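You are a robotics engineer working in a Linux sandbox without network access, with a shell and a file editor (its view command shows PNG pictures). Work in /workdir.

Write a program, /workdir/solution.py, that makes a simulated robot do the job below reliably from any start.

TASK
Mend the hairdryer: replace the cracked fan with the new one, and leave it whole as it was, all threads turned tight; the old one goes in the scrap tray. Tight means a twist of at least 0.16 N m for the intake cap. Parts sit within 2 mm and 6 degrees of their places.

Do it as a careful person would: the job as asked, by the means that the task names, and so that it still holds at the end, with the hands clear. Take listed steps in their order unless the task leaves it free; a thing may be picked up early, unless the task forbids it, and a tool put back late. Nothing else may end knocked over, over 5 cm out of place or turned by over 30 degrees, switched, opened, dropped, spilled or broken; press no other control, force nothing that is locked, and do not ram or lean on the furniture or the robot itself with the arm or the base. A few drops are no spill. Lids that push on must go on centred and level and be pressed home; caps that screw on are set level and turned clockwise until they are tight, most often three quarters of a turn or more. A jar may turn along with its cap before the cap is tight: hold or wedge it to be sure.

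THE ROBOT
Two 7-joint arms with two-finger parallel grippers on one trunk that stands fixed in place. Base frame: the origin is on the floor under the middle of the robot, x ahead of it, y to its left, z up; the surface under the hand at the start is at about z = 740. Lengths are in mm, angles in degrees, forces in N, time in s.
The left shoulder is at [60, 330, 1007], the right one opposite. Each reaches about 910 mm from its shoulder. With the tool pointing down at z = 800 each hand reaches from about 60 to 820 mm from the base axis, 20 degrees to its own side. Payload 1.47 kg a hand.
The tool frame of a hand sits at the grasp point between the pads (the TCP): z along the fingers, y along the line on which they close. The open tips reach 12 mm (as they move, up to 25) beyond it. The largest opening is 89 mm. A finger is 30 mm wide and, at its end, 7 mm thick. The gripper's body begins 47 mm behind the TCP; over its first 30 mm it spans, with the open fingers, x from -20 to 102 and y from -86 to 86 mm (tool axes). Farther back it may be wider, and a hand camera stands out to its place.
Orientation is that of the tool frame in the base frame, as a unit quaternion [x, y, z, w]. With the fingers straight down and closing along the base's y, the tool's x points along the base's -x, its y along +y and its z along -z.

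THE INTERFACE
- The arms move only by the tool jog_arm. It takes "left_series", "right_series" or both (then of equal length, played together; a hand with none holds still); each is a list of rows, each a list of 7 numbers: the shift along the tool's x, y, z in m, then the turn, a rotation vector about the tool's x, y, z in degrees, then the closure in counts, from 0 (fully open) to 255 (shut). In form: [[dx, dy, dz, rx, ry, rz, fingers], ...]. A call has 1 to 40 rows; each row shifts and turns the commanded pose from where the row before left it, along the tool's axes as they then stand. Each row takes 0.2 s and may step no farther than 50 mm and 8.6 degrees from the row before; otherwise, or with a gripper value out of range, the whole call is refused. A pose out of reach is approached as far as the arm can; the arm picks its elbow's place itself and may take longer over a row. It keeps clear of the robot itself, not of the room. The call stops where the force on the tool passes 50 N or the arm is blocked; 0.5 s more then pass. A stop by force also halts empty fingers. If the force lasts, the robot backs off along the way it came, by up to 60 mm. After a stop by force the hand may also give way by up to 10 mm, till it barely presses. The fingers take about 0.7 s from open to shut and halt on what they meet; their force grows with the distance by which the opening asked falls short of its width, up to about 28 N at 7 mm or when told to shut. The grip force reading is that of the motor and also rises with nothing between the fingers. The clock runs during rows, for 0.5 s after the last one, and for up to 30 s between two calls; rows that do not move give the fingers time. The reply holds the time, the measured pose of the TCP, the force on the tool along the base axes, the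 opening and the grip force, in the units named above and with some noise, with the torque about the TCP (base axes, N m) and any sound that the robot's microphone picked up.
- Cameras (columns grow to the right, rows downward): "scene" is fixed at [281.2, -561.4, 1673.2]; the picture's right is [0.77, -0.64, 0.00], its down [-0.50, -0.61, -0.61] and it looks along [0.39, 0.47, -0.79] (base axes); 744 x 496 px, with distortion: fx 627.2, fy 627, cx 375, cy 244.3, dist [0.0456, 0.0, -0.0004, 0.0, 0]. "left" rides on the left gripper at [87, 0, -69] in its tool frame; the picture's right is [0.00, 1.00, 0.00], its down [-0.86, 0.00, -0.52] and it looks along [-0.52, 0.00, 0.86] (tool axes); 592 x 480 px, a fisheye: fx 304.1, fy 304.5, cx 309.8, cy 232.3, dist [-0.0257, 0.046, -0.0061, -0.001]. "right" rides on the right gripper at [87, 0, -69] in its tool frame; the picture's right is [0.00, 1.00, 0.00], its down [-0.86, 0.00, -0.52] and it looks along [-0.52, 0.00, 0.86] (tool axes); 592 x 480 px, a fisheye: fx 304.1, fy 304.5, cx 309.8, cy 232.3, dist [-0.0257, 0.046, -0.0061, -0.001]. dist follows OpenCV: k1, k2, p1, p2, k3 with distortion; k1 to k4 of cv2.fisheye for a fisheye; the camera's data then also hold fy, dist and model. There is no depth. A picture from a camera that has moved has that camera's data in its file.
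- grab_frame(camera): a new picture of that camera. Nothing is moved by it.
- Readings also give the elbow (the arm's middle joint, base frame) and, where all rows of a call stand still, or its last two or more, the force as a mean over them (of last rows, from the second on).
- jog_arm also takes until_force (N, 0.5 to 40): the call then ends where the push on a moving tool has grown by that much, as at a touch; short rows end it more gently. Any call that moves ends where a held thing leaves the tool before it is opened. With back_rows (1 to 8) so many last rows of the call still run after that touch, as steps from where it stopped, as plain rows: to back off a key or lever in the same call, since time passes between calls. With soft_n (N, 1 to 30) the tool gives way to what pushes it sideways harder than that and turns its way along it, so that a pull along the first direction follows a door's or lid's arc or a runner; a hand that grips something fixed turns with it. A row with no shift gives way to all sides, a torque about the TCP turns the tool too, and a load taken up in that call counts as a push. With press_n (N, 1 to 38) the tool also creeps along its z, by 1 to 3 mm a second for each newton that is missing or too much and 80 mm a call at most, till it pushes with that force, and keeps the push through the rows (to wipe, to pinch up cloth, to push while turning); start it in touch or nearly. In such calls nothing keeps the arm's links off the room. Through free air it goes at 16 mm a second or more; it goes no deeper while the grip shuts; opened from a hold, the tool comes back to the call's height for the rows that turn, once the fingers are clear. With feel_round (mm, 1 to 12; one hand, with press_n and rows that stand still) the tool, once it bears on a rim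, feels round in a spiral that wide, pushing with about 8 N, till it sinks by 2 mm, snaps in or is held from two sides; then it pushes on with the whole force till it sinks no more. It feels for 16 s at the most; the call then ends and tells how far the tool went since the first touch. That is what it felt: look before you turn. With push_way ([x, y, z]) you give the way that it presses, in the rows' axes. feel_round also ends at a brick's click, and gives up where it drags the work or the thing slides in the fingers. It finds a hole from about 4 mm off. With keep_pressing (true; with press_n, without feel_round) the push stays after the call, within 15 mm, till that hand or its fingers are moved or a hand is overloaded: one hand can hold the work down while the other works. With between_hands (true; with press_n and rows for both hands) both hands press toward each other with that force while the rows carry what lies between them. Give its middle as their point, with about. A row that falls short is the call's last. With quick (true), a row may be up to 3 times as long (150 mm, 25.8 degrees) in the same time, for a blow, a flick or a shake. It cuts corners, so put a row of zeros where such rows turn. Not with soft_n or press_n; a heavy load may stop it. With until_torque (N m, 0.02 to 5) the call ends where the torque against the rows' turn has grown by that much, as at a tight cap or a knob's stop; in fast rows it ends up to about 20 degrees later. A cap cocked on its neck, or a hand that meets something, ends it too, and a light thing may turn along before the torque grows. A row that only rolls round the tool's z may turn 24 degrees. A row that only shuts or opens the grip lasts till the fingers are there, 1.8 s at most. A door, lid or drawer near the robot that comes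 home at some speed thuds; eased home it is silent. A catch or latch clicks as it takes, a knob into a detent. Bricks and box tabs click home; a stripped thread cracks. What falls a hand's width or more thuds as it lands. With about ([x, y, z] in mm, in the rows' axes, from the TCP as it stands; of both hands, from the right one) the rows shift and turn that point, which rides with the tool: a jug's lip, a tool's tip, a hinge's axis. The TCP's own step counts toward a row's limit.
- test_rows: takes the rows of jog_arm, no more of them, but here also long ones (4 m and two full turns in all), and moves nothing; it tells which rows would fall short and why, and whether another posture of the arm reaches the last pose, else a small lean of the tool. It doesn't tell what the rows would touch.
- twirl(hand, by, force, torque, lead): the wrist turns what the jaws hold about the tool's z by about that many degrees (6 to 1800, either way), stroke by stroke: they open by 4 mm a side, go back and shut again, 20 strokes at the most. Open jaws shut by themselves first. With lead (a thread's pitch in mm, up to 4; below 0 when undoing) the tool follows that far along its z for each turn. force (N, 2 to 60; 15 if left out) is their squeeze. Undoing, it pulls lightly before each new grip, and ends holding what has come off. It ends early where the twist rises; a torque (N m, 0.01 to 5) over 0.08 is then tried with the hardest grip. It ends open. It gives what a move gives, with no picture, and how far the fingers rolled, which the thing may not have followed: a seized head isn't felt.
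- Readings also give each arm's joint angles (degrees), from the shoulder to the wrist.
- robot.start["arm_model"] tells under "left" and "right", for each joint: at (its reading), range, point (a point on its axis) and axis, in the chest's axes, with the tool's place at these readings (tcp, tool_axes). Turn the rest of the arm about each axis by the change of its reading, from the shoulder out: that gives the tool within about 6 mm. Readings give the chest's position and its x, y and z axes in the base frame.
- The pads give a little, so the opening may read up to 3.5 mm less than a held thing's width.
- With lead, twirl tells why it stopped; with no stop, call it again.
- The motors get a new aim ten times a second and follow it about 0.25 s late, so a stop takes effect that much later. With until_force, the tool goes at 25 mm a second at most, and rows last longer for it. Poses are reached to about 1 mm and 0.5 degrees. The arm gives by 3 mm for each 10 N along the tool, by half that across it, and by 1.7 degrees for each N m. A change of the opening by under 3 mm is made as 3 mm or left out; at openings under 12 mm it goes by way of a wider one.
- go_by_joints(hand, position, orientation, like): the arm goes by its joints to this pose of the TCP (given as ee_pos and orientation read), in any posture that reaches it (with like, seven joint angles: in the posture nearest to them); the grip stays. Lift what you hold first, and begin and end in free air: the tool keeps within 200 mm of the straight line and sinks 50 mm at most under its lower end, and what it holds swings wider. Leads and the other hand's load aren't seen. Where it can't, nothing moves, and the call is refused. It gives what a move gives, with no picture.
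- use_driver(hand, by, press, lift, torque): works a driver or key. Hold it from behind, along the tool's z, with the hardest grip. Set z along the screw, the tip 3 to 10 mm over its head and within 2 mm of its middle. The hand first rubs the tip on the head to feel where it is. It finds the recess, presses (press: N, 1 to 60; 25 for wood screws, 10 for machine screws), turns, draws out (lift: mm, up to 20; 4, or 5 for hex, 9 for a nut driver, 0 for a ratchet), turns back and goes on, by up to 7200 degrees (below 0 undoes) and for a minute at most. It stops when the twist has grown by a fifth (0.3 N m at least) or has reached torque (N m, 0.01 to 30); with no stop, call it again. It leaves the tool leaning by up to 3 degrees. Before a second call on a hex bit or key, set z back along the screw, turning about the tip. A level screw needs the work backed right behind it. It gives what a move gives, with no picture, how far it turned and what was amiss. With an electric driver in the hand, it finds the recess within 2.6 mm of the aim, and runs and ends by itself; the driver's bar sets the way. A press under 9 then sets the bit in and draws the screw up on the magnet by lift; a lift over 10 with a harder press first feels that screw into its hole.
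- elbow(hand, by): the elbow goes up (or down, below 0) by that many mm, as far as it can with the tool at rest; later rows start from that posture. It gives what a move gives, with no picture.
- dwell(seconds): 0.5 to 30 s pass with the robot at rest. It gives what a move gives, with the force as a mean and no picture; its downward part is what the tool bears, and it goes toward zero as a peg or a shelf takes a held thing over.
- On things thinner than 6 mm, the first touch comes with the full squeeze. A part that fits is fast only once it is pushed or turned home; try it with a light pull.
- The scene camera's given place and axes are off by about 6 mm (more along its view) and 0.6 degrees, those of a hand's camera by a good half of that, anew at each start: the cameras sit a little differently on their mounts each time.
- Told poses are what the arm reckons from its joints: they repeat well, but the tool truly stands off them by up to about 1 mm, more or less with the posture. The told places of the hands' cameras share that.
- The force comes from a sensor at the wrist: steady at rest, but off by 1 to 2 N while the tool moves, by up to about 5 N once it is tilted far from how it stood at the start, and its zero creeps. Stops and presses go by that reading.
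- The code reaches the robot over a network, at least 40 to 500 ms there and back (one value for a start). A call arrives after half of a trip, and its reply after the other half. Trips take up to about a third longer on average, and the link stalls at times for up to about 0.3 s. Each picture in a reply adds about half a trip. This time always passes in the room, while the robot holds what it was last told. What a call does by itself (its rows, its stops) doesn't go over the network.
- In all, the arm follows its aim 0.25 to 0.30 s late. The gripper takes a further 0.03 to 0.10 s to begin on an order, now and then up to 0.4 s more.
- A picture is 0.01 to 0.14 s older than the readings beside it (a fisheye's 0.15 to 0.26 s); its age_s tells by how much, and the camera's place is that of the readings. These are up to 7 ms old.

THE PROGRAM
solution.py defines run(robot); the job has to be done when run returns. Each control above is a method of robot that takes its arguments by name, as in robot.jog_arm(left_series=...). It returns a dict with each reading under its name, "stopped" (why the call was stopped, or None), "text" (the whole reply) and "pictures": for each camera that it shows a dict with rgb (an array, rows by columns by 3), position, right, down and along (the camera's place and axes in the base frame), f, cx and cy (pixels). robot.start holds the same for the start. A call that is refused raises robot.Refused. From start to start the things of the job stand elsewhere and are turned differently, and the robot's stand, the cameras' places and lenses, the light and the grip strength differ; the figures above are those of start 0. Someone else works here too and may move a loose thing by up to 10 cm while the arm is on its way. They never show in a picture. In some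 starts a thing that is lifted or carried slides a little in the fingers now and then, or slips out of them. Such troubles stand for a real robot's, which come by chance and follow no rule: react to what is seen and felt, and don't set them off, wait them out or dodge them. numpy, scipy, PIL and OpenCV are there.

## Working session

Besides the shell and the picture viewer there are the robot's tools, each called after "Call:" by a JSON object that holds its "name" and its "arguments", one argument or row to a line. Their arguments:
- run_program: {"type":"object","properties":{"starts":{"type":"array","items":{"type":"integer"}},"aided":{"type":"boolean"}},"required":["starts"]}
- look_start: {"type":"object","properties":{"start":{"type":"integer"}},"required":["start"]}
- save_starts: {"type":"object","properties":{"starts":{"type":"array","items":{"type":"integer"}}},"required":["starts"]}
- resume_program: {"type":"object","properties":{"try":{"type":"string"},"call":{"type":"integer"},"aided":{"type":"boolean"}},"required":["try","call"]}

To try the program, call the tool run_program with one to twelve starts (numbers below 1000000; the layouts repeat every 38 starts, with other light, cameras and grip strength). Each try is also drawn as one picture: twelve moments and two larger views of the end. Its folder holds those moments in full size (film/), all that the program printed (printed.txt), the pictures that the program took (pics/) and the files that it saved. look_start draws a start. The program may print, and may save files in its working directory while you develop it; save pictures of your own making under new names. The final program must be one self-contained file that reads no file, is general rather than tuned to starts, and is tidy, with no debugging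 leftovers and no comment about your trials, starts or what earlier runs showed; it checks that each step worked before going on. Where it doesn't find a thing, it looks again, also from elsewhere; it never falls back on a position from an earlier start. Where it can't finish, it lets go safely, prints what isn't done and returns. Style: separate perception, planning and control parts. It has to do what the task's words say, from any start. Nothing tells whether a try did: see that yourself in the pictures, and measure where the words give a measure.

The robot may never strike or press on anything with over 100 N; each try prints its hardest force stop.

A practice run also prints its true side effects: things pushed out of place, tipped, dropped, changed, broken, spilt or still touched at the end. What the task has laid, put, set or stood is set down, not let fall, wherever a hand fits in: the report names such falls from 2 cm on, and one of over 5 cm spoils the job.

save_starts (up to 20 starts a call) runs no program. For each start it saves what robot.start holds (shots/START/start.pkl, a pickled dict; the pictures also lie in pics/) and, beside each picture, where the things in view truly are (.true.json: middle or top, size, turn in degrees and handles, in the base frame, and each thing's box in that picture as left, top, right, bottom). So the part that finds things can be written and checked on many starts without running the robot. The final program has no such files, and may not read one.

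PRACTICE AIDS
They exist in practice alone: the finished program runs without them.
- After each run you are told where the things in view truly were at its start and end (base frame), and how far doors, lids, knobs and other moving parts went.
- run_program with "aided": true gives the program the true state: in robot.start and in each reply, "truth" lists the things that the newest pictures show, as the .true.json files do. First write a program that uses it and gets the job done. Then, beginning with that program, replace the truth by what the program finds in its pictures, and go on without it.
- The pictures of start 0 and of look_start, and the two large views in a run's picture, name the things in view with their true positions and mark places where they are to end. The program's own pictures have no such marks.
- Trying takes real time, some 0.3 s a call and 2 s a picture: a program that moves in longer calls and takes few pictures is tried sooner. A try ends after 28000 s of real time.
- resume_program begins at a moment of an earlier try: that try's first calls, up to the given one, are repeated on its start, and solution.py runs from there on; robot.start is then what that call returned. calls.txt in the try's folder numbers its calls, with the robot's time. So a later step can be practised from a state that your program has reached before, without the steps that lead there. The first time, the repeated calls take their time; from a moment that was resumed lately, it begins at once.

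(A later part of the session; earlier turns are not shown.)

View /workdir/runs/045_start52/film.png

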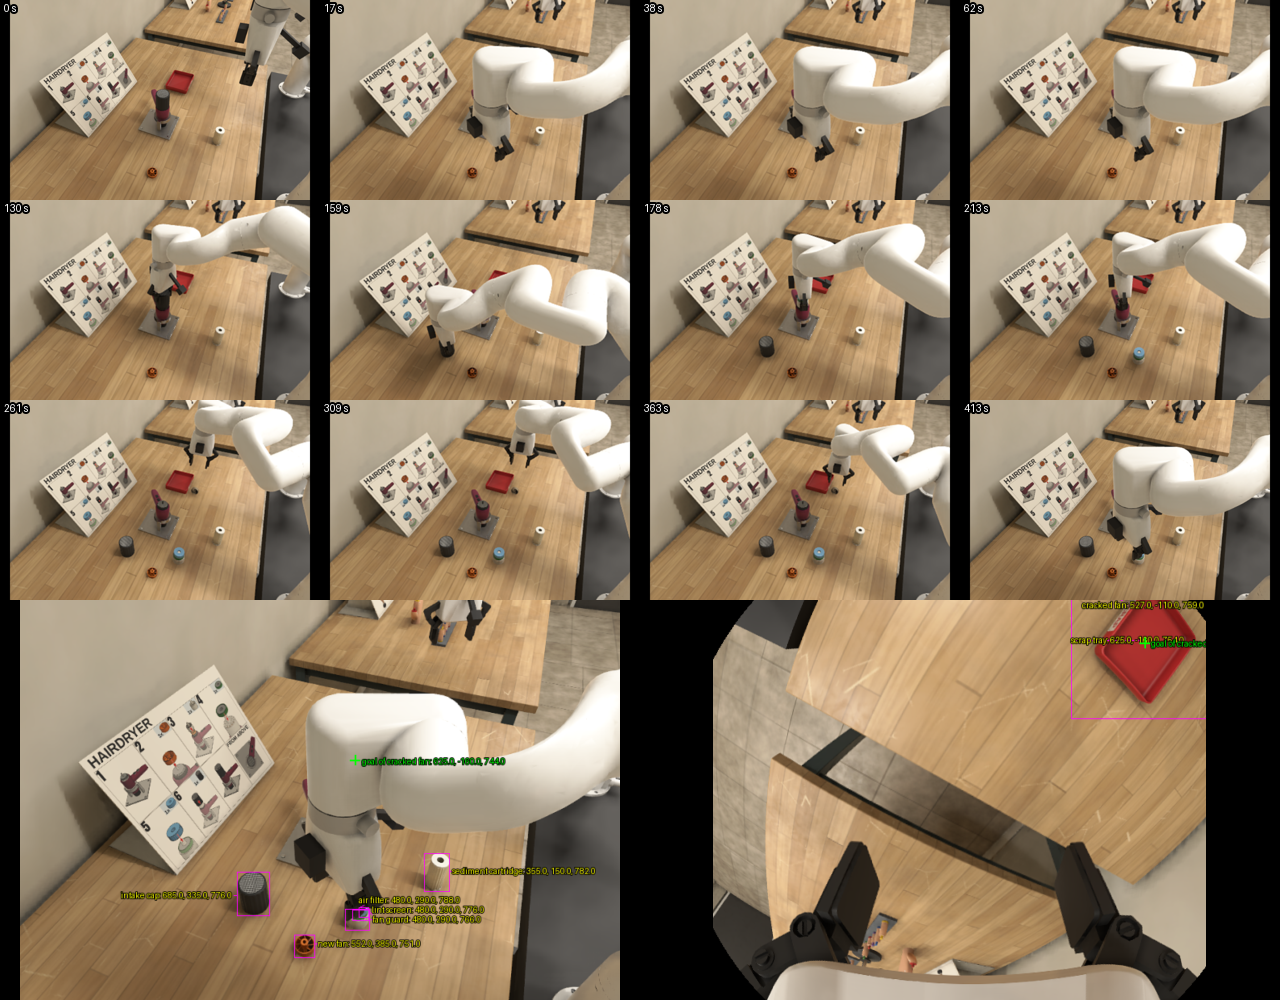

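```bash
cd /workdir/dev; cp ../solution.py final_candidate2.py; cp main.py main_candidate2.py; md5sum ../solution.py
```

```text
ca9c0a0112dd4b615fc3244549129276  ../solution.py
```

Call:
{"name": "run_program", "arguments": {
  "starts": [170,171,172,173,174,175,176,177,178,179,180,181],
  "aided": false
}}

```text
start 170: the program ran to its end; ended at 466 s after 176 calls; force stops 0; side effects: none; picture: runs/046_start170/film.png
truly, at the start (base frame, mm): new fan middle [613.0, 252.0, 751.0], turned 112.0 degrees; intake cap middle [605.0, 50.0, 901.0], turned -90.0 degrees; scrap top [625.0, -260.0, 744.0], turned -90.0 degrees; sediment cartridge middle [355.0, 50.0, 782.0], turned -101.0 degrees
truly, at the end (base frame, mm): intake cap middle [605.0, 50.0, 901.0], turned 94.0 degrees; cracked fan middle [629.0, -261.0, 755.0], turned -116.0 degrees; scrap top [626.0, -260.0, 744.0], turned -90.0 degrees; scrap tray middle [626.0, -260.0, 754.0], turned -90.0 degrees
The new fan is in, the cap is tight and the cracked fan is in the scrap tray.

start 171: the program ran to its end; ended at 525 s after 194 calls; force stops 0; side effects: none; picture: runs/046_start171/film.png
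truly, at the start (base frame, mm): new fan middle [548.0, 215.0, 751.0], turned 134.0 degrees; intake cap middle [605.0, 100.0, 901.0], turned -90.0 degrees; scrap top [625.0, -210.0, 744.0], turned -90.0 degrees; sediment cartridge middle [355.0, 100.0, 782.0], turned -101.0 degrees
truly, at the end (base frame, mm): intake cap middle [605.0, 100.0, 901.0], turned 89.0 degrees; cracked fan middle [625.0, -211.0, 755.0], turned -136.0 degrees; scrap top [625.0, -210.0, 744.0], turned -90.0 degrees; scrap tray middle [625.0, -210.0, 754.0], turned -90.0 degrees; sediment cartridge middle [355.0, 100.0, 782.0], turned -101.0 degrees
The new fan is in, the cap is tight and the cracked fan is in the scrap tray.

start 172: the program ran to its end; ended at 617 s after 215 calls; force stops 0; side effects: none; picture: runs/046_start172/film.png
truly, at the start (base frame, mm): new fan middle [585.0, 227.0, 751.0], turned 129.0 degrees; intake cap middle [655.0, 100.0, 901.0], turned -90.0 degrees; scrap top [675.0, -210.0, 744.0], turned -90.0 degrees; sediment cartridge middle [405.0, 100.0, 782.0], turned -101.0 degrees
truly, at the end (base frame, mm): intake cap middle [655.0, 100.0, 901.0], turned 89.0 degrees; cracked fan middle [680.0, -210.0, 755.0], turned -145.0 degrees; scrap top [675.0, -210.0, 744.0], turned -90.0 degrees; scrap tray middle [675.0, -210.0, 754.0], turned -90.0 degrees; sediment cartridge middle [405.0, 100.0, 782.0], turned -101.0 degrees
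Trying again: the cracked fan slipped out of the fingers.
The new fan is in, the cap is tight and the cracked fan is in the scrap tray.

start 173: the program ran to its end; ended at 500 s after 208 calls; force stops 0; side effects: none; picture: runs/046_start173/film.png
truly, at the start (base frame, mm): new fan middle [498.0, 76.0, 751.0], turned 73.0 degrees; intake cap middle [605.0, 100.0, 901.0], turned -90.0 degrees; scrap top [625.0, -210.0, 744.0], turned -90.0 degrees; sediment cartridge middle [355.0, 100.0, 782.0], turned -101.0 degrees
truly, at the end (base frame, mm): intake cap middle [605.0, 100.0, 901.0], turned 88.0 degrees; cracked fan middle [625.0, -210.0, 755.0], turned -163.0 degrees; scrap top [625.0, -210.0, 744.0], turned -90.0 degrees; scrap tray middle [625.0, -210.0, 754.0], turned -90.0 degrees; sediment cartridge middle [355.0, 100.0, 782.0], turned -101.0 degrees
Trying again: the new fan has moved.
The new fan is in, the cap is tight and the cracked fan is in the scrap tray.

start 174: the program ran to its end; ended at 444 s after 174 calls; force stops 0; side effects: none; picture: runs/046_start174/film.png
truly, at the start (base frame, mm): new fan middle [525.0, 246.0, 751.0], turned -178.0 degrees; intake cap middle [605.0, 50.0, 901.0], turned -90.0 degrees; scrap top [625.0, -260.0, 744.0], turned -90.0 degrees; sediment cartridge middle [355.0, 50.0, 782.0], turned -101.0 degrees
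truly, at the end (base frame, mm): intake cap middle [605.0, 50.0, 901.0], turned 90.0 degrees; cracked fan middle [630.0, -260.0, 755.0], turned -116.0 degrees; scrap top [625.0, -260.0, 744.0], turned -90.0 degrees; scrap tray middle [625.0, -260.0, 754.0], turned -90.0 degrees
The new fan is in, the cap is tight and the cracked fan is in the scrap tray.

start 175: the program ran to its end; ended at 505 s after 192 calls; force stops 0; side effects: none; picture: runs/046_start175/film.png
truly, at the start (base frame, mm): new fan middle [499.0, 259.0, 751.0], turned -53.0 degrees; intake cap middle [655.0, 100.0, 901.0], turned -90.0 degrees; scrap top [675.0, -210.0, 744.0], turned -90.0 degrees; sediment cartridge middle [405.0, 100.0, 782.0], turned -101.0 degrees
truly, at the end (base frame, mm): intake cap middle [655.0, 100.0, 901.0], turned 84.0 degrees; cracked fan middle [679.0, -210.0, 755.0], turned -132.0 degrees; scrap top [675.0, -210.0, 744.0], turned -90.0 degrees; scrap tray middle [675.0, -210.0, 754.0], turned -90.0 degrees; sediment cartridge middle [405.0, 100.0, 782.0], turned -101.0 degrees
The new fan is in, the cap is tight and the cracked fan is in the scrap tray.

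start 176: the program ran to its end; ended at 558 s after 196 calls; force stops 0; side effects: none; picture: runs/046_start176/film.png
truly, at the start (base frame, mm): new fan middle [625.0, 190.0, 751.0], turned 131.0 degrees; intake cap middle [605.0, 50.0, 901.0], turned -90.0 degrees; scrap top [625.0, -260.0, 744.0], turned -90.0 degrees; sediment cartridge middle [355.0, 50.0, 782.0], turned -101.0 degrees
truly, at the end (base frame, mm): intake cap middle [605.0, 50.0, 901.0], turned 62.0 degrees; cracked fan middle [630.0, -260.0, 755.0], turned -117.0 degrees; scrap top [625.0, -260.0, 744.0], turned -90.0 degrees; scrap tray middle [625.0, -260.0, 754.0], turned -90.0 degrees
Trying again: the intake cap has moved.
The new fan is in, the cap is tight and the cracked fan is in the scrap tray.

start 177: the program ran to its end; ended at 479 s after 177 calls; force stops 0; side effects: none; picture: runs/046_start177/film.png
truly, at the start (base frame, mm): new fan middle [487.0, 159.0, 751.0], turned 54.0 degrees; intake cap middle [605.0, 50.0, 901.0], turned -90.0 degrees; scrap top [625.0, -260.0, 744.0], turned -90.0 degrees; sediment cartridge middle [355.0, 50.0, 782.0], turned -101.0 degrees
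truly, at the end (base frame, mm): intake cap middle [605.0, 50.0, 901.0], turned 89.0 degrees; cracked fan middle [629.0, -260.0, 755.0], turned -115.0 degrees; scrap top [625.0, -260.0, 744.0], turned -90.0 degrees; scrap tray middle [625.0, -260.0, 754.0], turned -90.0 degrees
The new fan is in, the cap is tight and the cracked fan is in the scrap tray.

start 178: the program ran to its end; ended at 525 s after 177 calls; force stops 0; side effects: none; picture: runs/046_start178/film.png
truly, at the start (base frame, mm): new fan middle [680.0, 147.0, 751.0], turned -62.0 degrees; intake cap middle [605.0, 50.0, 901.0], turned -90.0 degrees; scrap top [625.0, -260.0, 744.0], turned -90.0 degrees; sediment cartridge middle [355.0, 50.0, 782.0], turned -101.0 degrees
truly, at the end (base frame, mm): intake cap middle [605.0, 50.0, 901.0], turned 89.0 degrees; cracked fan middle [626.0, -259.0, 755.0], turned -115.0 degrees; scrap top [625.0, -260.0, 744.0], turned -90.0 degrees; scrap tray middle [625.0, -260.0, 754.0], turned -90.0 degrees
The new fan is in, the cap is tight and the cracked fan is in the scrap tray.

start 179: the program ran to its end; ended at 446 s after 176 calls; force stops 0; side effects: none; picture: runs/046_start179/film.png
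truly, at the start (base frame, mm): new fan middle [468.0, 205.0, 751.0], turned -62.0 degrees; intake cap middle [605.0, 0.0, 901.0], turned -90.0 degrees; scrap top [625.0, -310.0, 744.0], turned -90.0 degrees; sediment cartridge middle [355.0, 0.0, 782.0], turned -101.0 degrees
truly, at the end (base frame, mm): intake cap middle [605.0, 0.0, 901.0], turned 89.0 degrees; cracked fan middle [630.0, -311.0, 755.0], turned -104.0 degrees; scrap top [625.0, -310.0, 744.0], turned -90.0 degrees; scrap tray middle [625.0, -310.0, 754.0], turned -90.0 degrees
The new fan is in, the cap is tight and the cracked fan is in the scrap tray.

start 180: the program ran to its end; ended at 511 s after 193 calls; force stops 0; side effects: none; picture: runs/046_start180/film.png
truly, at the start (base frame, mm): new fan middle [683.0, 68.0, 751.0], turned 170.0 degrees; intake cap middle [605.0, -50.0, 901.0], turned -90.0 degrees; scrap top [625.0, -360.0, 744.0], turned -90.0 degrees; sediment cartridge middle [355.0, -50.0, 782.0], turned -101.0 degrees
truly, at the end (base frame, mm): new fan middle [605.0, -50.0, 890.0], turned 154.0 degrees; fan guard middle [605.0, -50.0, 900.0], turned -96.0 degrees; lint screen middle [605.0, -50.0, 910.0], turned -95.0 degrees; air filter middle [605.0, -50.0, 922.0], turned -96.0 degrees; intake cap middle [605.0, -50.0, 901.0], turned -92.0 degrees; cracked fan middle [630.0, -361.0, 755.0], turned -106.0 degrees; scrap top [625.0, -360.0, 744.0], turned -90.0 degrees; scrap tray middle [625.0, -360.0, 754.0], turned -90.0 degrees
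The new fan is in, the cap is tight and the cracked fan is in the scrap tray.

start 181: the program ran to its end; ended at 488 s after 196 calls; force stops 0; side effects: none; picture: runs/046_start181/film.png
truly, at the start (base frame, mm): new fan middle [521.0, 67.0, 751.0], turned -46.0 degrees; intake cap middle [655.0, 50.0, 901.0], turned -90.0 degrees; scrap top [675.0, -260.0, 744.0], turned -90.0 degrees; sediment cartridge middle [405.0, 50.0, 782.0], turned -101.0 degrees
truly, at the end (base frame, mm): intake cap middle [655.0, 50.0, 901.0], turned 89.0 degrees; cracked fan middle [675.0, -260.0, 755.0], turned -131.0 degrees; scrap top [675.0, -260.0, 744.0], turned -90.0 degrees; scrap tray middle [675.0, -260.0, 754.0], turned -90.0 degrees
The new fan is in, the cap is tight and the cracked fan is in the scrap tray.
```

```bash
cd /workdir/runs; ls 046_start180 046_start180/pics | head -20; tail -22 046_start180/calls.txt | cut -c1-220; echo; tail -22 046_start176/calls.txt | cut -c1-220
```

```text
046_start180:
calls.txt
film
film.png
pics
printed.txt
solution.py

046_start180/pics:
000_left.json
000_left.png
000_right.json
000_right.png
000_scene.json
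000_scene.png
010_left.json
010_left.png
013_left.json
013_left.png
015_left.json
172 426.3 s jog_arm
173 475.7 s twirl
174 476.9 s jog_arm
175 480.3 s jog_arm
176 482.2 s jog_arm
177 483.6 s jog_arm
178 485.0 s jog_arm
179 486.4 s jog_arm
180 487.8 s jog_arm
181 489.1 s jog_arm
182 490.6 s jog_arm
183 492.0 s jog_arm
184 493.3 s jog_arm
185 494.8 s jog_arm
186 496.1 s jog_arm
187 497.6 s jog_arm
188 499.8 s jog_arm
189 502.3 s jog_arm
190 502.6 s grab_frame
191 505.8 s jog_arm
192 509.2 s jog_arm
193 510.6 s jog_arm

175 465.0 s jog_arm
176 522.9 s twirl
177 524.2 s jog_arm
178 525.9 s jog_arm
179 528.0 s jog_arm
180 529.5 s jog_arm
181 531.0 s jog_arm
182 532.5 s jog_arm
183 534.0 s jog_arm
184 535.5 s jog_arm
185 537.0 s jog_arm
186 538.5 s jog_arm
187 540.0 s jog_arm
188 541.5 s jog_arm
189 543.0 s jog_arm
190 544.5 s jog_arm
191 546.0 s jog_arm
192 548.3 s jog_arm
193 550.6 s jog_arm
194 551.0 s grab_frame
195 554.3 s jog_arm
196 557.8 s jog_arm
```

View /workdir/runs/046_start180/film.png

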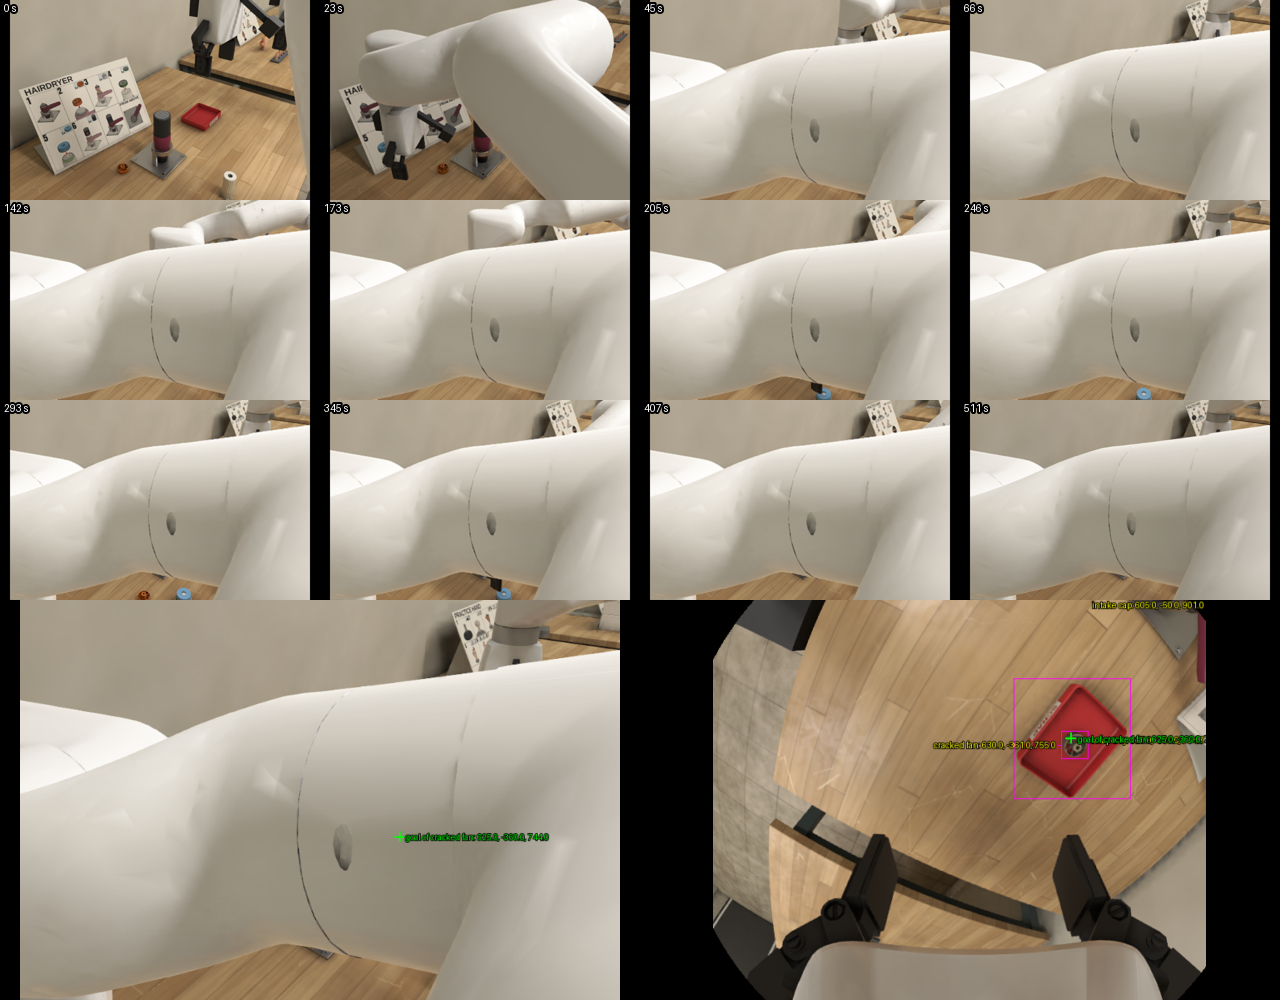

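```bash
cd /workdir/runs; python - <<'EOF'
import glob,cv2,numpy as np
ims=[]
for s in range(170,182):
    f=sorted(glob.glob(f'046_start{s}/pics/*.png'))[-1]
    im=cv2.imread(f)[90:400,150:470].copy(); cv2.putText(im,str(s),(5,22),0,0.7,(0,255,255),2); ims.append(im)
cv2.imwrite('/workdir/dev/last046.png',np.vstack([np.hstack(ims[i:i+4]) for i in (0,4,8)]))
EOF
```

```text
(no output)
```

View /workdir/dev/last046.png

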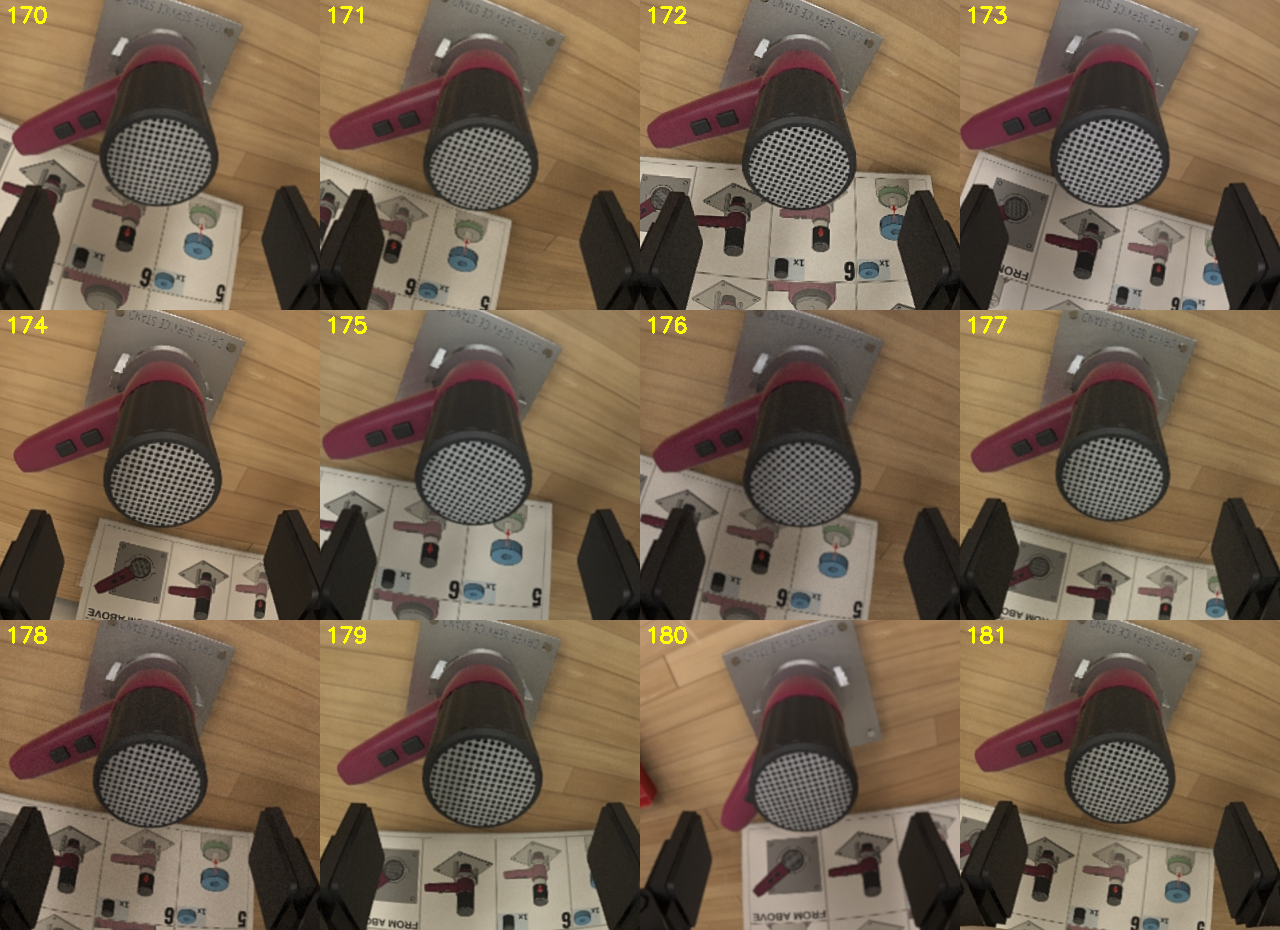

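Call:
{"name": "run_program", "arguments": {
  "starts": [182,183,184,185,186,187,188,189,190,191,192,193],
  "aided": false
}}

```text
start 182: the program ran to its end; ended at 499 s after 175 calls; force stops 0; side effects: none; picture: runs/047_start182/film.png
truly, at the start (base frame, mm): new fan middle [628.0, 138.0, 751.0], turned -177.0 degrees; intake cap middle [605.0, 0.0, 901.0], turned -90.0 degrees; scrap top [625.0, -310.0, 744.0], turned -90.0 degrees; sediment cartridge middle [355.0, 0.0, 782.0], turned -101.0 degrees
truly, at the end (base frame, mm): intake cap middle [605.0, 0.0, 901.0], turned 90.0 degrees; cracked fan middle [625.0, -311.0, 755.0], turned -119.0 degrees; scrap top [625.0, -310.0, 744.0], turned -90.0 degrees; scrap tray middle [625.0, -310.0, 754.0], turned -90.0 degrees
The new fan is in, the cap is tight and the cracked fan is in the scrap tray.

start 183: the program ran to its end; ended at 518 s after 194 calls; force stops 0; side effects: none; picture: runs/047_start183/film.png
truly, at the start (base frame, mm): new fan middle [597.0, 219.0, 751.0], turned -142.0 degrees; intake cap middle [655.0, 100.0, 901.0], turned -90.0 degrees; scrap top [675.0, -210.0, 744.0], turned -90.0 degrees; sediment cartridge middle [405.0, 100.0, 782.0], turned -101.0 degrees
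truly, at the end (base frame, mm): intake cap middle [655.0, 100.0, 901.0], turned 85.0 degrees; cracked fan middle [680.0, -209.0, 755.0], turned -141.0 degrees; scrap top [675.0, -210.0, 744.0], turned -90.0 degrees; scrap tray middle [675.0, -210.0, 754.0], turned -90.0 degrees; sediment cartridge middle [405.0, 100.0, 782.0], turned -101.0 degrees
The new fan is in, the cap is tight and the cracked fan is in the scrap tray.

start 184: the program ran to its end; ended at 496 s after 178 calls; force stops 0; side effects: none; picture: runs/047_start184/film.png
truly, at the start (base frame, mm): new fan middle [549.0, 228.0, 751.0], turned -172.0 degrees; intake cap middle [605.0, 50.0, 901.0], turned -90.0 degrees; scrap top [625.0, -260.0, 744.0], turned -90.0 degrees; sediment cartridge middle [355.0, 50.0, 782.0], turned -101.0 degrees
truly, at the end (base frame, mm): intake cap middle [605.0, 50.0, 901.0], turned 89.0 degrees; cracked fan middle [629.0, -260.0, 755.0], turned -118.0 degrees; scrap top [625.0, -260.0, 744.0], turned -90.0 degrees; scrap tray middle [625.0, -260.0, 754.0], turned -90.0 degrees
The new fan is in, the cap is tight and the cracked fan is in the scrap tray.

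start 185: the program ran to its end; ended at 584 s after 253 calls; force stops 0; side effects: none; picture: runs/047_start185/film.png
truly, at the start (base frame, mm): new fan middle [622.0, 248.0, 751.0], turned 108.0 degrees; intake cap middle [655.0, 100.0, 901.0], turned -90.0 degrees; scrap top [675.0, -210.0, 744.0], turned -90.0 degrees; sediment cartridge middle [405.0, 100.0, 782.0], turned -101.0 degrees
truly, at the end (base frame, mm): intake cap middle [655.0, 100.0, 901.0], turned 89.0 degrees; cracked fan middle [679.0, -210.0, 755.0], turned -140.0 degrees; scrap top [675.0, -210.0, 744.0], turned -90.0 degrees; scrap tray middle [675.0, -210.0, 754.0], turned -90.0 degrees; sediment cartridge middle [405.0, 100.0, 782.0], turned -101.0 degrees
Trying again: the new fan slipped out of the fingers.
Trying again: the new fan slipped out of the fingers.
The new fan is in, the cap is tight and the cracked fan is in the scrap tray.

start 186: the program ran to its end; ended at 507 s after 197 calls; force stops 0; side effects: none; picture: runs/047_start186/film.png
truly, at the start (base frame, mm): new fan middle [705.0, 285.0, 751.0], turned 171.0 degrees; intake cap middle [655.0, 50.0, 901.0], turned -90.0 degrees; scrap top [675.0, -260.0, 744.0], turned -90.0 degrees; sediment cartridge middle [405.0, 50.0, 782.0], turned -101.0 degrees
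truly, at the end (base frame, mm): intake cap middle [655.0, 50.0, 901.0], turned 89.0 degrees; cracked fan middle [680.0, -260.0, 755.0], turned -132.0 degrees; scrap top [675.0, -260.0, 744.0], turned -90.0 degrees; scrap tray middle [675.0, -260.0, 754.0], turned -90.0 degrees
The new fan is in, the cap is tight and the cracked fan is in the scrap tray.

start 187: the program ran to its end; ended at 489 s after 178 calls; force stops 0; side effects: none; picture: runs/047_start187/film.png
truly, at the start (base frame, mm): new fan middle [537.0, 201.0, 751.0], turned 68.0 degrees; intake cap middle [605.0, 0.0, 901.0], turned -90.0 degrees; scrap top [625.0, -310.0, 744.0], turned -90.0 degrees; sediment cartridge middle [355.0, 0.0, 782.0], turned -101.0 degrees
truly, at the end (base frame, mm): intake cap middle [605.0, 0.0, 901.0], turned 89.0 degrees; cracked fan middle [625.0, -311.0, 755.0], turned -119.0 degrees; scrap top [625.0, -310.0, 744.0], turned -90.0 degrees; scrap tray middle [625.0, -310.0, 754.0], turned -90.0 degrees
The new fan is in, the cap is tight and the cracked fan is in the scrap tray.

start 188: the program ran to its end; ended at 481 s after 195 calls; force stops 0; side effects: none; picture: runs/047_start188/film.png
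truly, at the start (base frame, mm): new fan middle [481.0, 182.0, 751.0], turned 158.0 degrees; intake cap middle [655.0, 50.0, 901.0], turned -90.0 degrees; scrap top [675.0, -260.0, 744.0], turned -90.0 degrees; sediment cartridge middle [405.0, 50.0, 782.0], turned -101.0 degrees
truly, at the end (base frame, mm): intake cap middle [655.0, 50.0, 901.0], turned 89.0 degrees; cracked fan middle [675.0, -260.0, 755.0], turned -133.0 degrees; scrap top [675.0, -260.0, 744.0], turned -90.0 degrees; scrap tray middle [675.0, -260.0, 754.0], turned -90.0 degrees
The new fan is in, the cap is tight and the cracked fan is in the scrap tray.

start 189: the program ran to its end; ended at 482 s after 195 calls; force stops 0; side effects: none; picture: runs/047_start189/film.png
truly, at the start (base frame, mm): new fan middle [509.0, 206.0, 751.0], turned 125.0 degrees; intake cap middle [605.0, 50.0, 901.0], turned -90.0 degrees; scrap top [625.0, -260.0, 744.0], turned -90.0 degrees; sediment cartridge middle [355.0, 50.0, 782.0], turned -101.0 degrees
truly, at the end (base frame, mm): intake cap middle [605.0, 50.0, 901.0], turned -116.0 degrees; cracked fan middle [630.0, -260.0, 755.0], turned -118.0 degrees; scrap top [625.0, -260.0, 744.0], turned -90.0 degrees; scrap tray middle [625.0, -260.0, 754.0], turned -90.0 degrees
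Trying again: the intake cap slipped out of the fingers.
The new fan is in, the cap is tight and the cracked fan is in the scrap tray.

start 190: the program ran to its end; ended at 442 s after 169 calls; force stops 0; side effects: none; picture: runs/047_start190/film.png
truly, at the start (base frame, mm): new fan middle [567.0, 68.0, 751.0], turned 18.0 degrees; intake cap middle [655.0, -50.0, 901.0], turned -90.0 degrees; scrap top [675.0, -360.0, 744.0], turned -90.0 degrees; sediment cartridge middle [405.0, -50.0, 782.0], turned -101.0 degrees
truly, at the end (base frame, mm): new fan middle [655.0, -50.0, 890.0], turned 21.0 degrees; intake cap middle [655.0, -50.0, 901.0], turned -91.0 degrees; cracked fan middle [675.0, -361.0, 755.0], turned -104.0 degrees; scrap top [675.0, -360.0, 744.0], turned -90.0 degrees; scrap tray middle [675.0, -360.0, 754.0], turned -90.0 degrees
The new fan is in, the cap is tight and the cracked fan is in the scrap tray.

start 191: the program ran to its end; ended at 455 s after 177 calls; force stops 0; side effects: none; picture: runs/047_start191/film.png
truly, at the start (base frame, mm): new fan middle [686.0, 171.0, 751.0], turned 172.0 degrees; intake cap middle [605.0, 50.0, 901.0], turned -90.0 degrees; scrap top [625.0, -260.0, 744.0], turned -90.0 degrees; sediment cartridge middle [355.0, 50.0, 782.0], turned -101.0 degrees
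truly, at the end (base frame, mm): intake cap middle [605.0, 50.0, 901.0], turned 89.0 degrees; cracked fan middle [625.0, -259.0, 755.0], turned -117.0 degrees; scrap top [625.0, -260.0, 744.0], turned -90.0 degrees; scrap tray middle [625.0, -260.0, 754.0], turned -90.0 degrees
The new fan is in, the cap is tight and the cracked fan is in the scrap tray.

start 192: the program ran to its end; ended at 489 s after 197 calls; force stops 0; side effects: none; picture: runs/047_start192/film.png
truly, at the start (base frame, mm): new fan middle [524.0, 99.0, 751.0], turned 132.0 degrees; intake cap middle [655.0, 100.0, 901.0], turned -90.0 degrees; scrap top [675.0, -210.0, 744.0], turned -90.0 degrees; sediment cartridge middle [405.0, 100.0, 782.0], turned -101.0 degrees
truly, at the end (base frame, mm): intake cap middle [655.0, 100.0, 901.0], turned 90.0 degrees; cracked fan middle [678.0, -205.0, 755.0], turned -121.0 degrees; scrap top [675.0, -210.0, 744.0], turned -90.0 degrees; scrap tray middle [675.0, -210.0, 754.0], turned -90.0 degrees; sediment cartridge middle [405.0, 100.0, 782.0], turned -101.0 degrees
The new fan is in, the cap is tight and the cracked fan is in the scrap tray.

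start 193: the program ran to its end; ended at 516 s after 200 calls; force stops 0; side effects: none; picture: runs/047_start193/film.png
truly, at the start (base frame, mm): new fan middle [552.0, 177.0, 751.0], turned -26.0 degrees; intake cap middle [655.0, 100.0, 901.0], turned -90.0 degrees; scrap top [675.0, -210.0, 744.0], turned -90.0 degrees; sediment cartridge middle [405.0, 100.0, 782.0], turned -101.0 degrees
truly, at the end (base frame, mm): intake cap middle [655.0, 100.0, 901.0], turned 88.0 degrees; cracked fan middle [680.0, -211.0, 755.0], turned -132.0 degrees; scrap top [675.0, -210.0, 744.0], turned -90.0 degrees; scrap tray middle [675.0, -210.0, 754.0], turned -90.0 degrees; sediment cartridge middle [405.0, 100.0, 782.0], turned -101.0 degrees
The new fan is in, the cap is tight and the cracked fan is in the scrap tray.
```

Call:
{"name": "run_program", "arguments": {
  "starts": [194,195,196,197,198,199,200,201,202,203,204,205],
  "aided": false
}}

```text
start 194: the program ran to its end; ended at 476 s after 189 calls; force stops 0; side effects: none; picture: runs/048_start194/film.png
truly, at the start (base frame, mm): new fan middle [506.0, 72.0, 751.0], turned -85.0 degrees; intake cap middle [655.0, -50.0, 901.0], turned -90.0 degrees; scrap top [675.0, -360.0, 744.0], turned -90.0 degrees; sediment cartridge middle [405.0, -50.0, 782.0], turned -101.0 degrees
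truly, at the end (base frame, mm): new fan middle [655.0, -50.0, 890.0], turned -94.0 degrees; intake cap middle [655.0, -50.0, 901.0], turned -91.0 degrees; cracked fan middle [681.0, -361.0, 755.0], turned -111.0 degrees; scrap top [675.0, -360.0, 744.0], turned -90.0 degrees; scrap tray middle [675.0, -360.0, 754.0], turned -90.0 degrees
Trying again: the new fan slipped out of the fingers.
The new fan is in, the cap is tight and the cracked fan is in the scrap tray.

start 195: the program ran to its end; ended at 496 s after 184 calls; force stops 0; side effects: none; picture: runs/048_start195/film.png
truly, at the start (base frame, mm): new fan middle [595.0, 208.0, 751.0], turned -23.0 degrees; intake cap middle [605.0, 50.0, 901.0], turned -90.0 degrees; scrap top [625.0, -260.0, 744.0], turned -90.0 degrees; sediment cartridge middle [355.0, 50.0, 782.0], turned -101.0 degrees
truly, at the end (base frame, mm): intake cap middle [605.0, 50.0, 901.0], turned 92.0 degrees; cracked fan middle [629.0, -260.0, 755.0], turned -118.0 degrees; scrap top [625.0, -260.0, 744.0], turned -90.0 degrees; scrap tray middle [625.0, -260.0, 754.0], turned -90.0 degrees
The new fan is in, the cap is tight and the cracked fan is in the scrap tray.

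start 196: the program ran to its end; ended at 474 s after 194 calls; force stops 0; side effects: none; picture: runs/048_start196/film.png
truly, at the start (base frame, mm): new fan middle [584.0, 357.0, 751.0], turned -61.0 degrees; intake cap middle [655.0, 150.0, 901.0], turned -90.0 degrees; scrap top [675.0, -160.0, 744.0], turned -90.0 degrees; sediment cartridge middle [405.0, 150.0, 782.0], turned -101.0 degrees
truly, at the end (base frame, mm): intake cap middle [655.0, 150.0, 901.0], turned 87.0 degrees; cracked fan middle [676.0, -160.0, 755.0], turned -133.0 degrees; scrap top [675.0, -160.0, 744.0], turned -90.0 degrees; sediment cartridge middle [405.0, 150.0, 782.0], turned -101.0 degrees; scrap tray middle [675.0, -160.0, 754.0], turned -90.0 degrees
The new fan is in, the cap is tight and the cracked fan is in the scrap tray.

start 197: the program ran to its end; ended at 648 s after 239 calls; force stops 0; side effects: none; picture: runs/048_start197/film.png
truly, at the start (base frame, mm): new fan middle [642.0, 198.0, 751.0], turned 118.0 degrees; intake cap middle [605.0, 0.0, 901.0], turned -90.0 degrees; scrap top [625.0, -310.0, 744.0], turned -90.0 degrees; sediment cartridge middle [355.0, 0.0, 782.0], turned -101.0 degrees
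truly, at the end (base frame, mm): intake cap middle [605.0, 0.0, 901.0], turned 136.0 degrees; cracked fan middle [624.0, -311.0, 755.0], turned -119.0 degrees; scrap top [625.0, -310.0, 744.0], turned -90.0 degrees; scrap tray middle [625.0, -310.0, 754.0], turned -90.0 degrees
Trying again: the intake cap slipped out of the fingers.
Trying again: the intake cap doesn't show where it was put.
The new fan is in, the cap is tight and the cracked fan is in the scrap tray.

start 198: the program ran to its end; ended at 538 s after 199 calls; force stops 0; side effects: none; picture: runs/048_start198/film.png
truly, at the start (base frame, mm): new fan middle [527.0, 229.0, 751.0], turned 138.0 degrees; intake cap middle [655.0, 100.0, 901.0], turned -90.0 degrees; scrap top [675.0, -210.0, 744.0], turned -90.0 degrees; sediment cartridge middle [405.0, 100.0, 782.0], turned -101.0 degrees
truly, at the end (base frame, mm): intake cap middle [655.0, 100.0, 901.0], turned 89.0 degrees; cracked fan middle [680.0, -211.0, 755.0], turned -133.0 degrees; scrap top [675.0, -210.0, 744.0], turned -90.0 degrees; scrap tray middle [675.0, -210.0, 754.0], turned -90.0 degrees; sediment cartridge middle [405.0, 100.0, 782.0], turned -101.0 degrees
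The new fan is in, the cap is tight and the cracked fan is in the scrap tray.

start 199: the program ran to its end; ended at 569 s after 194 calls; force stops 0; side effects: none; picture: runs/048_start199/film.png
truly, at the start (base frame, mm): new fan middle [639.0, 241.0, 751.0], turned -157.0 degrees; intake cap middle [655.0, 100.0, 901.0], turned -90.0 degrees; scrap top [675.0, -210.0, 744.0], turned -90.0 degrees; sediment cartridge middle [405.0, 100.0, 782.0], turned -101.0 degrees
truly, at the end (base frame, mm): intake cap middle [655.0, 100.0, 901.0], turned 88.0 degrees; cracked fan middle [679.0, -210.0, 755.0], turned -132.0 degrees; scrap top [675.0, -210.0, 744.0], turned -90.0 degrees; scrap tray middle [675.0, -210.0, 754.0], turned -90.0 degrees; sediment cartridge middle [405.0, 100.0, 782.0], turned -101.0 degrees
The new fan is in, the cap is tight and the cracked fan is in the scrap tray.

start 200: the program ran to its end; ended at 514 s after 198 calls; force stops 0; side effects: none; picture: runs/048_start200/film.png
truly, at the start (base frame, mm): new fan middle [512.0, 239.0, 751.0], turned -170.0 degrees; intake cap middle [655.0, 100.0, 901.0], turned -90.0 degrees; scrap top [675.0, -210.0, 744.0], turned -90.0 degrees; sediment cartridge middle [405.0, 100.0, 782.0], turned -101.0 degrees
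truly, at the end (base frame, mm): intake cap middle [655.0, 100.0, 901.0], turned 83.0 degrees; cracked fan middle [681.0, -210.0, 755.0], turned -134.0 degrees; scrap top [675.0, -210.0, 744.0], turned -90.0 degrees; scrap tray middle [675.0, -210.0, 754.0], turned -90.0 degrees; sediment cartridge middle [405.0, 100.0, 782.0], turned -101.0 degrees
The new fan is in, the cap is tight and the cracked fan is in the scrap tray.

start 201: the program ran to its end; ended at 458 s after 186 calls; force stops 0; side effects: none; picture: runs/048_start201/film.png
truly, at the start (base frame, mm): new fan middle [559.0, 4.0, 751.0], turned -120.0 degrees; intake cap middle [655.0, -50.0, 901.0], turned -90.0 degrees; scrap top [675.0, -360.0, 744.0], turned -90.0 degrees
truly, at the end (base frame, mm): new fan middle [655.0, -50.0, 890.0], turned -127.0 degrees; intake cap middle [655.0, -50.0, 901.0], turned -90.0 degrees; cracked fan middle [681.0, -360.0, 755.0], turned -104.0 degrees; scrap top [675.0, -360.0, 744.0], turned -90.0 degrees; scrap tray middle [675.0, -360.0, 754.0], turned -90.0 degrees
The new fan is in, the cap is tight and the cracked fan is in the scrap tray.

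start 202: the program ran to its end; ended at 632 s after 262 calls; force stops 0; side effects: none; picture: runs/048_start202/film.png
truly, at the start (base frame, mm): new fan middle [530.0, 155.0, 751.0], turned -168.0 degrees; intake cap middle [655.0, 50.0, 901.0], turned -90.0 degrees; scrap top [675.0, -260.0, 744.0], turned -90.0 degrees; sediment cartridge middle [405.0, 50.0, 782.0], turned -101.0 degrees
truly, at the end (base frame, mm): intake cap middle [655.0, 50.0, 901.0], turned -132.0 degrees; cracked fan middle [680.0, -260.0, 755.0], turned -126.0 degrees; scrap top [675.0, -260.0, 744.0], turned -90.0 degrees; scrap tray middle [675.0, -260.0, 754.0], turned -90.0 degrees
Trying again: the intake cap slipped out of the fingers.
Trying again: the new fan has moved.
Trying again: the intake cap doesn't show where it was put.
The new fan is in, the cap is tight and the cracked fan is in the scrap tray.

start 203: the program ran to its end; ended at 494 s after 196 calls; force stops 0; side effects: none; picture: runs/048_start203/film.png
truly, at the start (base frame, mm): new fan middle [611.0, 256.0, 751.0], turned 7.0 degrees; intake cap middle [655.0, 100.0, 901.0], turned -90.0 degrees; scrap top [675.0, -210.0, 744.0], turned -90.0 degrees; sediment cartridge middle [405.0, 100.0, 782.0], turned -101.0 degrees
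truly, at the end (base frame, mm): intake cap middle [655.0, 100.0, 901.0], turned 88.0 degrees; cracked fan middle [679.0, -210.0, 755.0], turned -133.0 degrees; scrap top [675.0, -210.0, 744.0], turned -90.0 degrees; scrap tray middle [675.0, -210.0, 754.0], turned -90.0 degrees; sediment cartridge middle [405.0, 100.0, 782.0], turned -101.0 degrees
The new fan is in, the cap is tight and the cracked fan is in the scrap tray.

start 204: the program ran to its end; ended at 479 s after 191 calls; force stops 0; side effects: none; picture: runs/048_start204/film.png
truly, at the start (base frame, mm): new fan middle [552.0, 385.0, 751.0], turned -13.0 degrees; intake cap middle [605.0, 150.0, 901.0], turned -90.0 degrees; scrap top [625.0, -160.0, 744.0], turned -90.0 degrees; sediment cartridge middle [355.0, 150.0, 782.0], turned -101.0 degrees
truly, at the end (base frame, mm): intake cap middle [605.0, 150.0, 901.0], turned 88.0 degrees; cracked fan middle [629.0, -160.0, 755.0], turned -136.0 degrees; scrap top [625.0, -160.0, 744.0], turned -90.0 degrees; sediment cartridge middle [355.0, 150.0, 782.0], turned -101.0 degrees; scrap tray middle [625.0, -160.0, 754.0], turned -90.0 degrees
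The new fan is in, the cap is tight and the cracked fan is in the scrap tray.

start 205: the program ran to its end; ended at 513 s after 193 calls; force stops 0; side effects: none; picture: runs/048_start205/film.png
truly, at the start (base frame, mm): new fan middle [584.0, 191.0, 751.0], turned -55.0 degrees; intake cap middle [655.0, 100.0, 901.0], turned -90.0 degrees; scrap top [675.0, -210.0, 744.0], turned -90.0 degrees; sediment cartridge middle [405.0, 100.0, 782.0], turned -101.0 degrees
truly, at the end (base frame, mm): intake cap middle [655.0, 100.0, 901.0], turned 89.0 degrees; cracked fan middle [679.0, -210.0, 755.0], turned -148.0 degrees; scrap top [675.0, -210.0, 744.0], turned -90.0 degrees; scrap tray middle [675.0, -210.0, 754.0], turned -90.0 degrees; sediment cartridge middle [405.0, 100.0, 782.0], turned -101.0 degrees
The new fan is in, the cap is tight and the cracked fan is in the scrap tray.
```

```bash
cd /workdir/runs; cat ../dev/pm.py; for s in 197 202; do echo $s; ls 048_start$s/pics/*.png | xargs -n1 basename | tr '\n' ' ' | sed 's/\.png//g'; echo; grep dwell 048_start$s/calls.txt; done
```

```text
import sys,pickle,numpy as np,cv2
# pm.py rundir n1 n2 ... [crop]
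d='/workdir/runs/'+sys.argv[1]; crop='crop' in sys.argv
ims=[]
for n in [a for a in sys.argv[2:] if a.isdigit()]:
    im=pickle.load(open(f'{d}/v{int(n):03d}.pkl','rb'))['pic']['rgb'].copy()
    if crop: im=cv2.resize(im[150:390,190:430],None,fx=1.7,fy=1.7,interpolation=cv2.INTER_CUBIC)
    else: im=cv2.resize(im,None,fx=.7,fy=.7,interpolation=cv2.INTER_AREA)
    cv2.putText(im,n,(5,20),0,.7,(255,255,0),2); ims.append(im)
while len(ims)%3 and len(ims)>3: ims.append(ims[0]*0)
cv2.imwrite('/tmp/m.png',np.vstack([np.hstack(ims[i:i+3]) for i in range(0,len(ims),3)])[...,::-1])
197
000_left 000_right 000_scene 009_left 012_left 014_left 018_left 023_right 026_right 028_right 032_right 044_left 052_left 063_left 066_left 072_left 074_left 077_left 080_left 086_left 092_left 098_left 104_left 107_left 113_left 122_right 128_right 131_right 137_right 145_left 147_left 149_left 153_left 155_left 157_left 159_left 166_left 170_left 172_left 175_left 178_left 180_left 182_left 184_left 191_left 199_left 201_left 203_left 206_left 213_left 218_left 224_left 228_left 233_left 236_left 240_left 243_left 245_left 248_left 251_left 253_left 255_left 273_left 
47 162.1 s dwell
189 475.3 s dwell
202
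000_left 000_right 000_scene 010_left 013_left 015_left 019_left 024_right 027_right 029_right 033_right 043_left 051_left 061_left 066_left 074_left 076_left 079_left 082_left 086_left 091_left 096_left 102_left 105_left 111_left 116_left 121_left 125_left 130_left 139_right 142_right 144_right 147_right 150_right 156_right 163_left 168_left 170_left 173_left 176_left 178_left 181_left 184_left 186_left 188_left 195_left 199_left 202_left 204_left 207_left 210_left 212_left 215_left 221_left 225_left 228_left 230_left 233_left 236_left 242_left 247_left 252_left 257_left 260_left 264_left 267_left 269_left 272_left 275_left 277_left 279_left 297_left 
45 149.8 s dwell
138 345.9 s dwell
211 474.8 s dwell
```

```bash
cd /workdir/runs; cat > ../dev/pp.py <<'EOF'
import sys,glob,cv2,numpy as np
d='/workdir/runs/'+sys.argv[1]; ims=[]
for n in sys.argv[2:]:
    f=glob.glob(f'{d}/pics/{int(n):03d}_*.png')[0]
    im=cv2.resize(cv2.imread(f),None,fx=.55,fy=.55,interpolation=cv2.INTER_AREA); cv2.putText(im,n,(5,20),0,.7,(0,255,255),2); ims.append(im)
while len(ims)%4 and len(ims)>4: ims.append(ims[0]*0)
cv2.imwrite('/tmp/m.png',np.vstack([np.hstack(ims[i:i+4]) for i in range(0,len(ims),4)]))
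EOF
python ../dev/pp.py 048_start197 52 63 66 199 201 203 206 213 218 224 228 233 236 245 248 251
```

```text
(no output)
```

View /tmp/m.png

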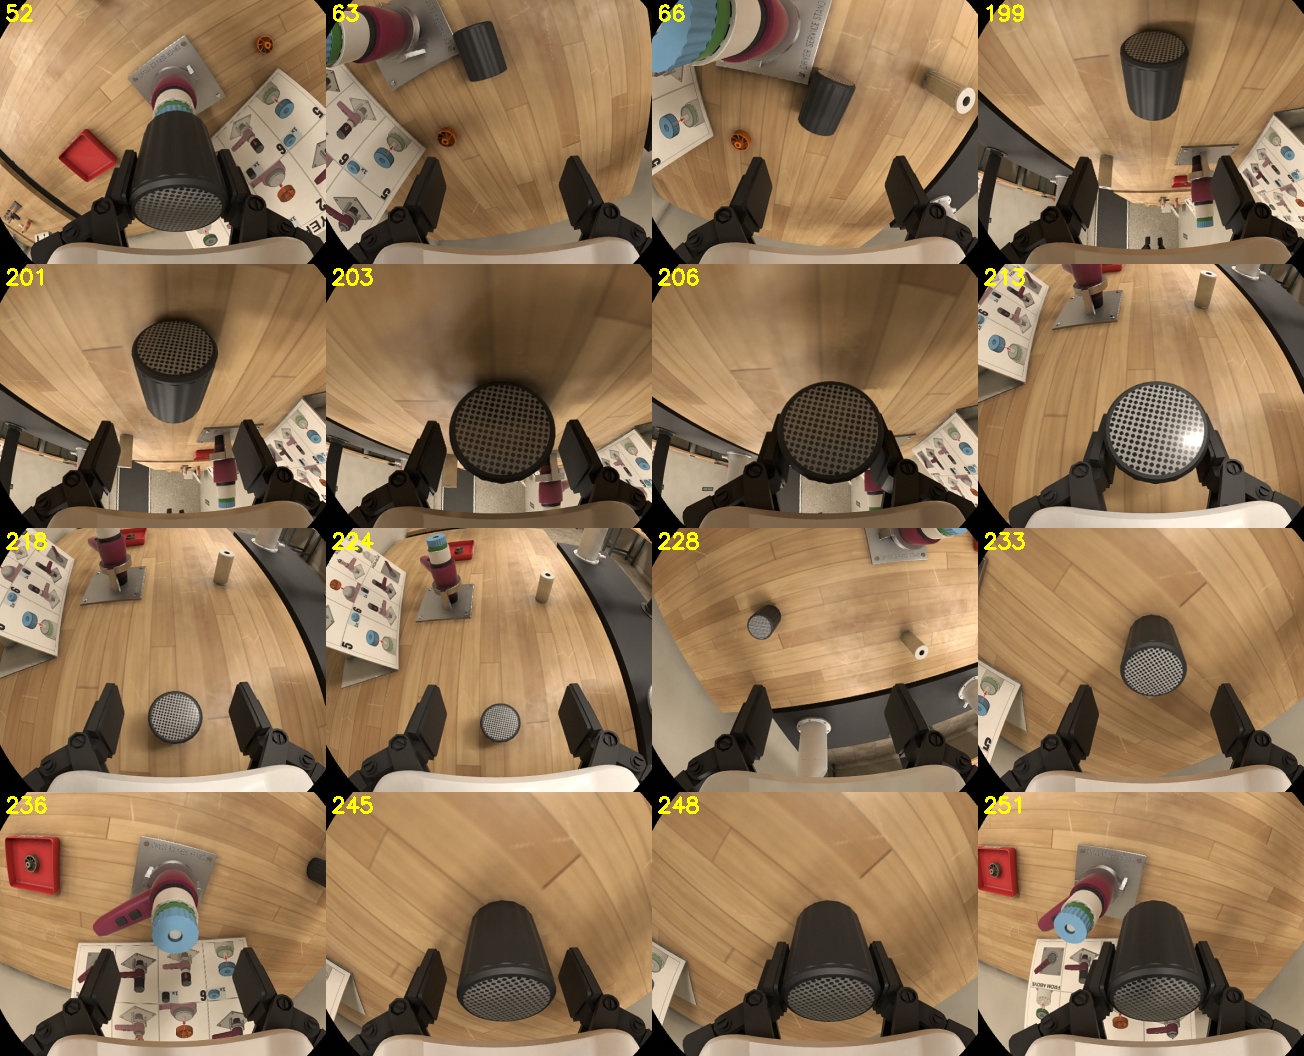

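```bash
cd /workdir/runs; python ../dev/pp.py 048_start202 51 61 66 74 82 86 91 228 233 236 242 247 252 257 260 269
```

```text
(no output)
```

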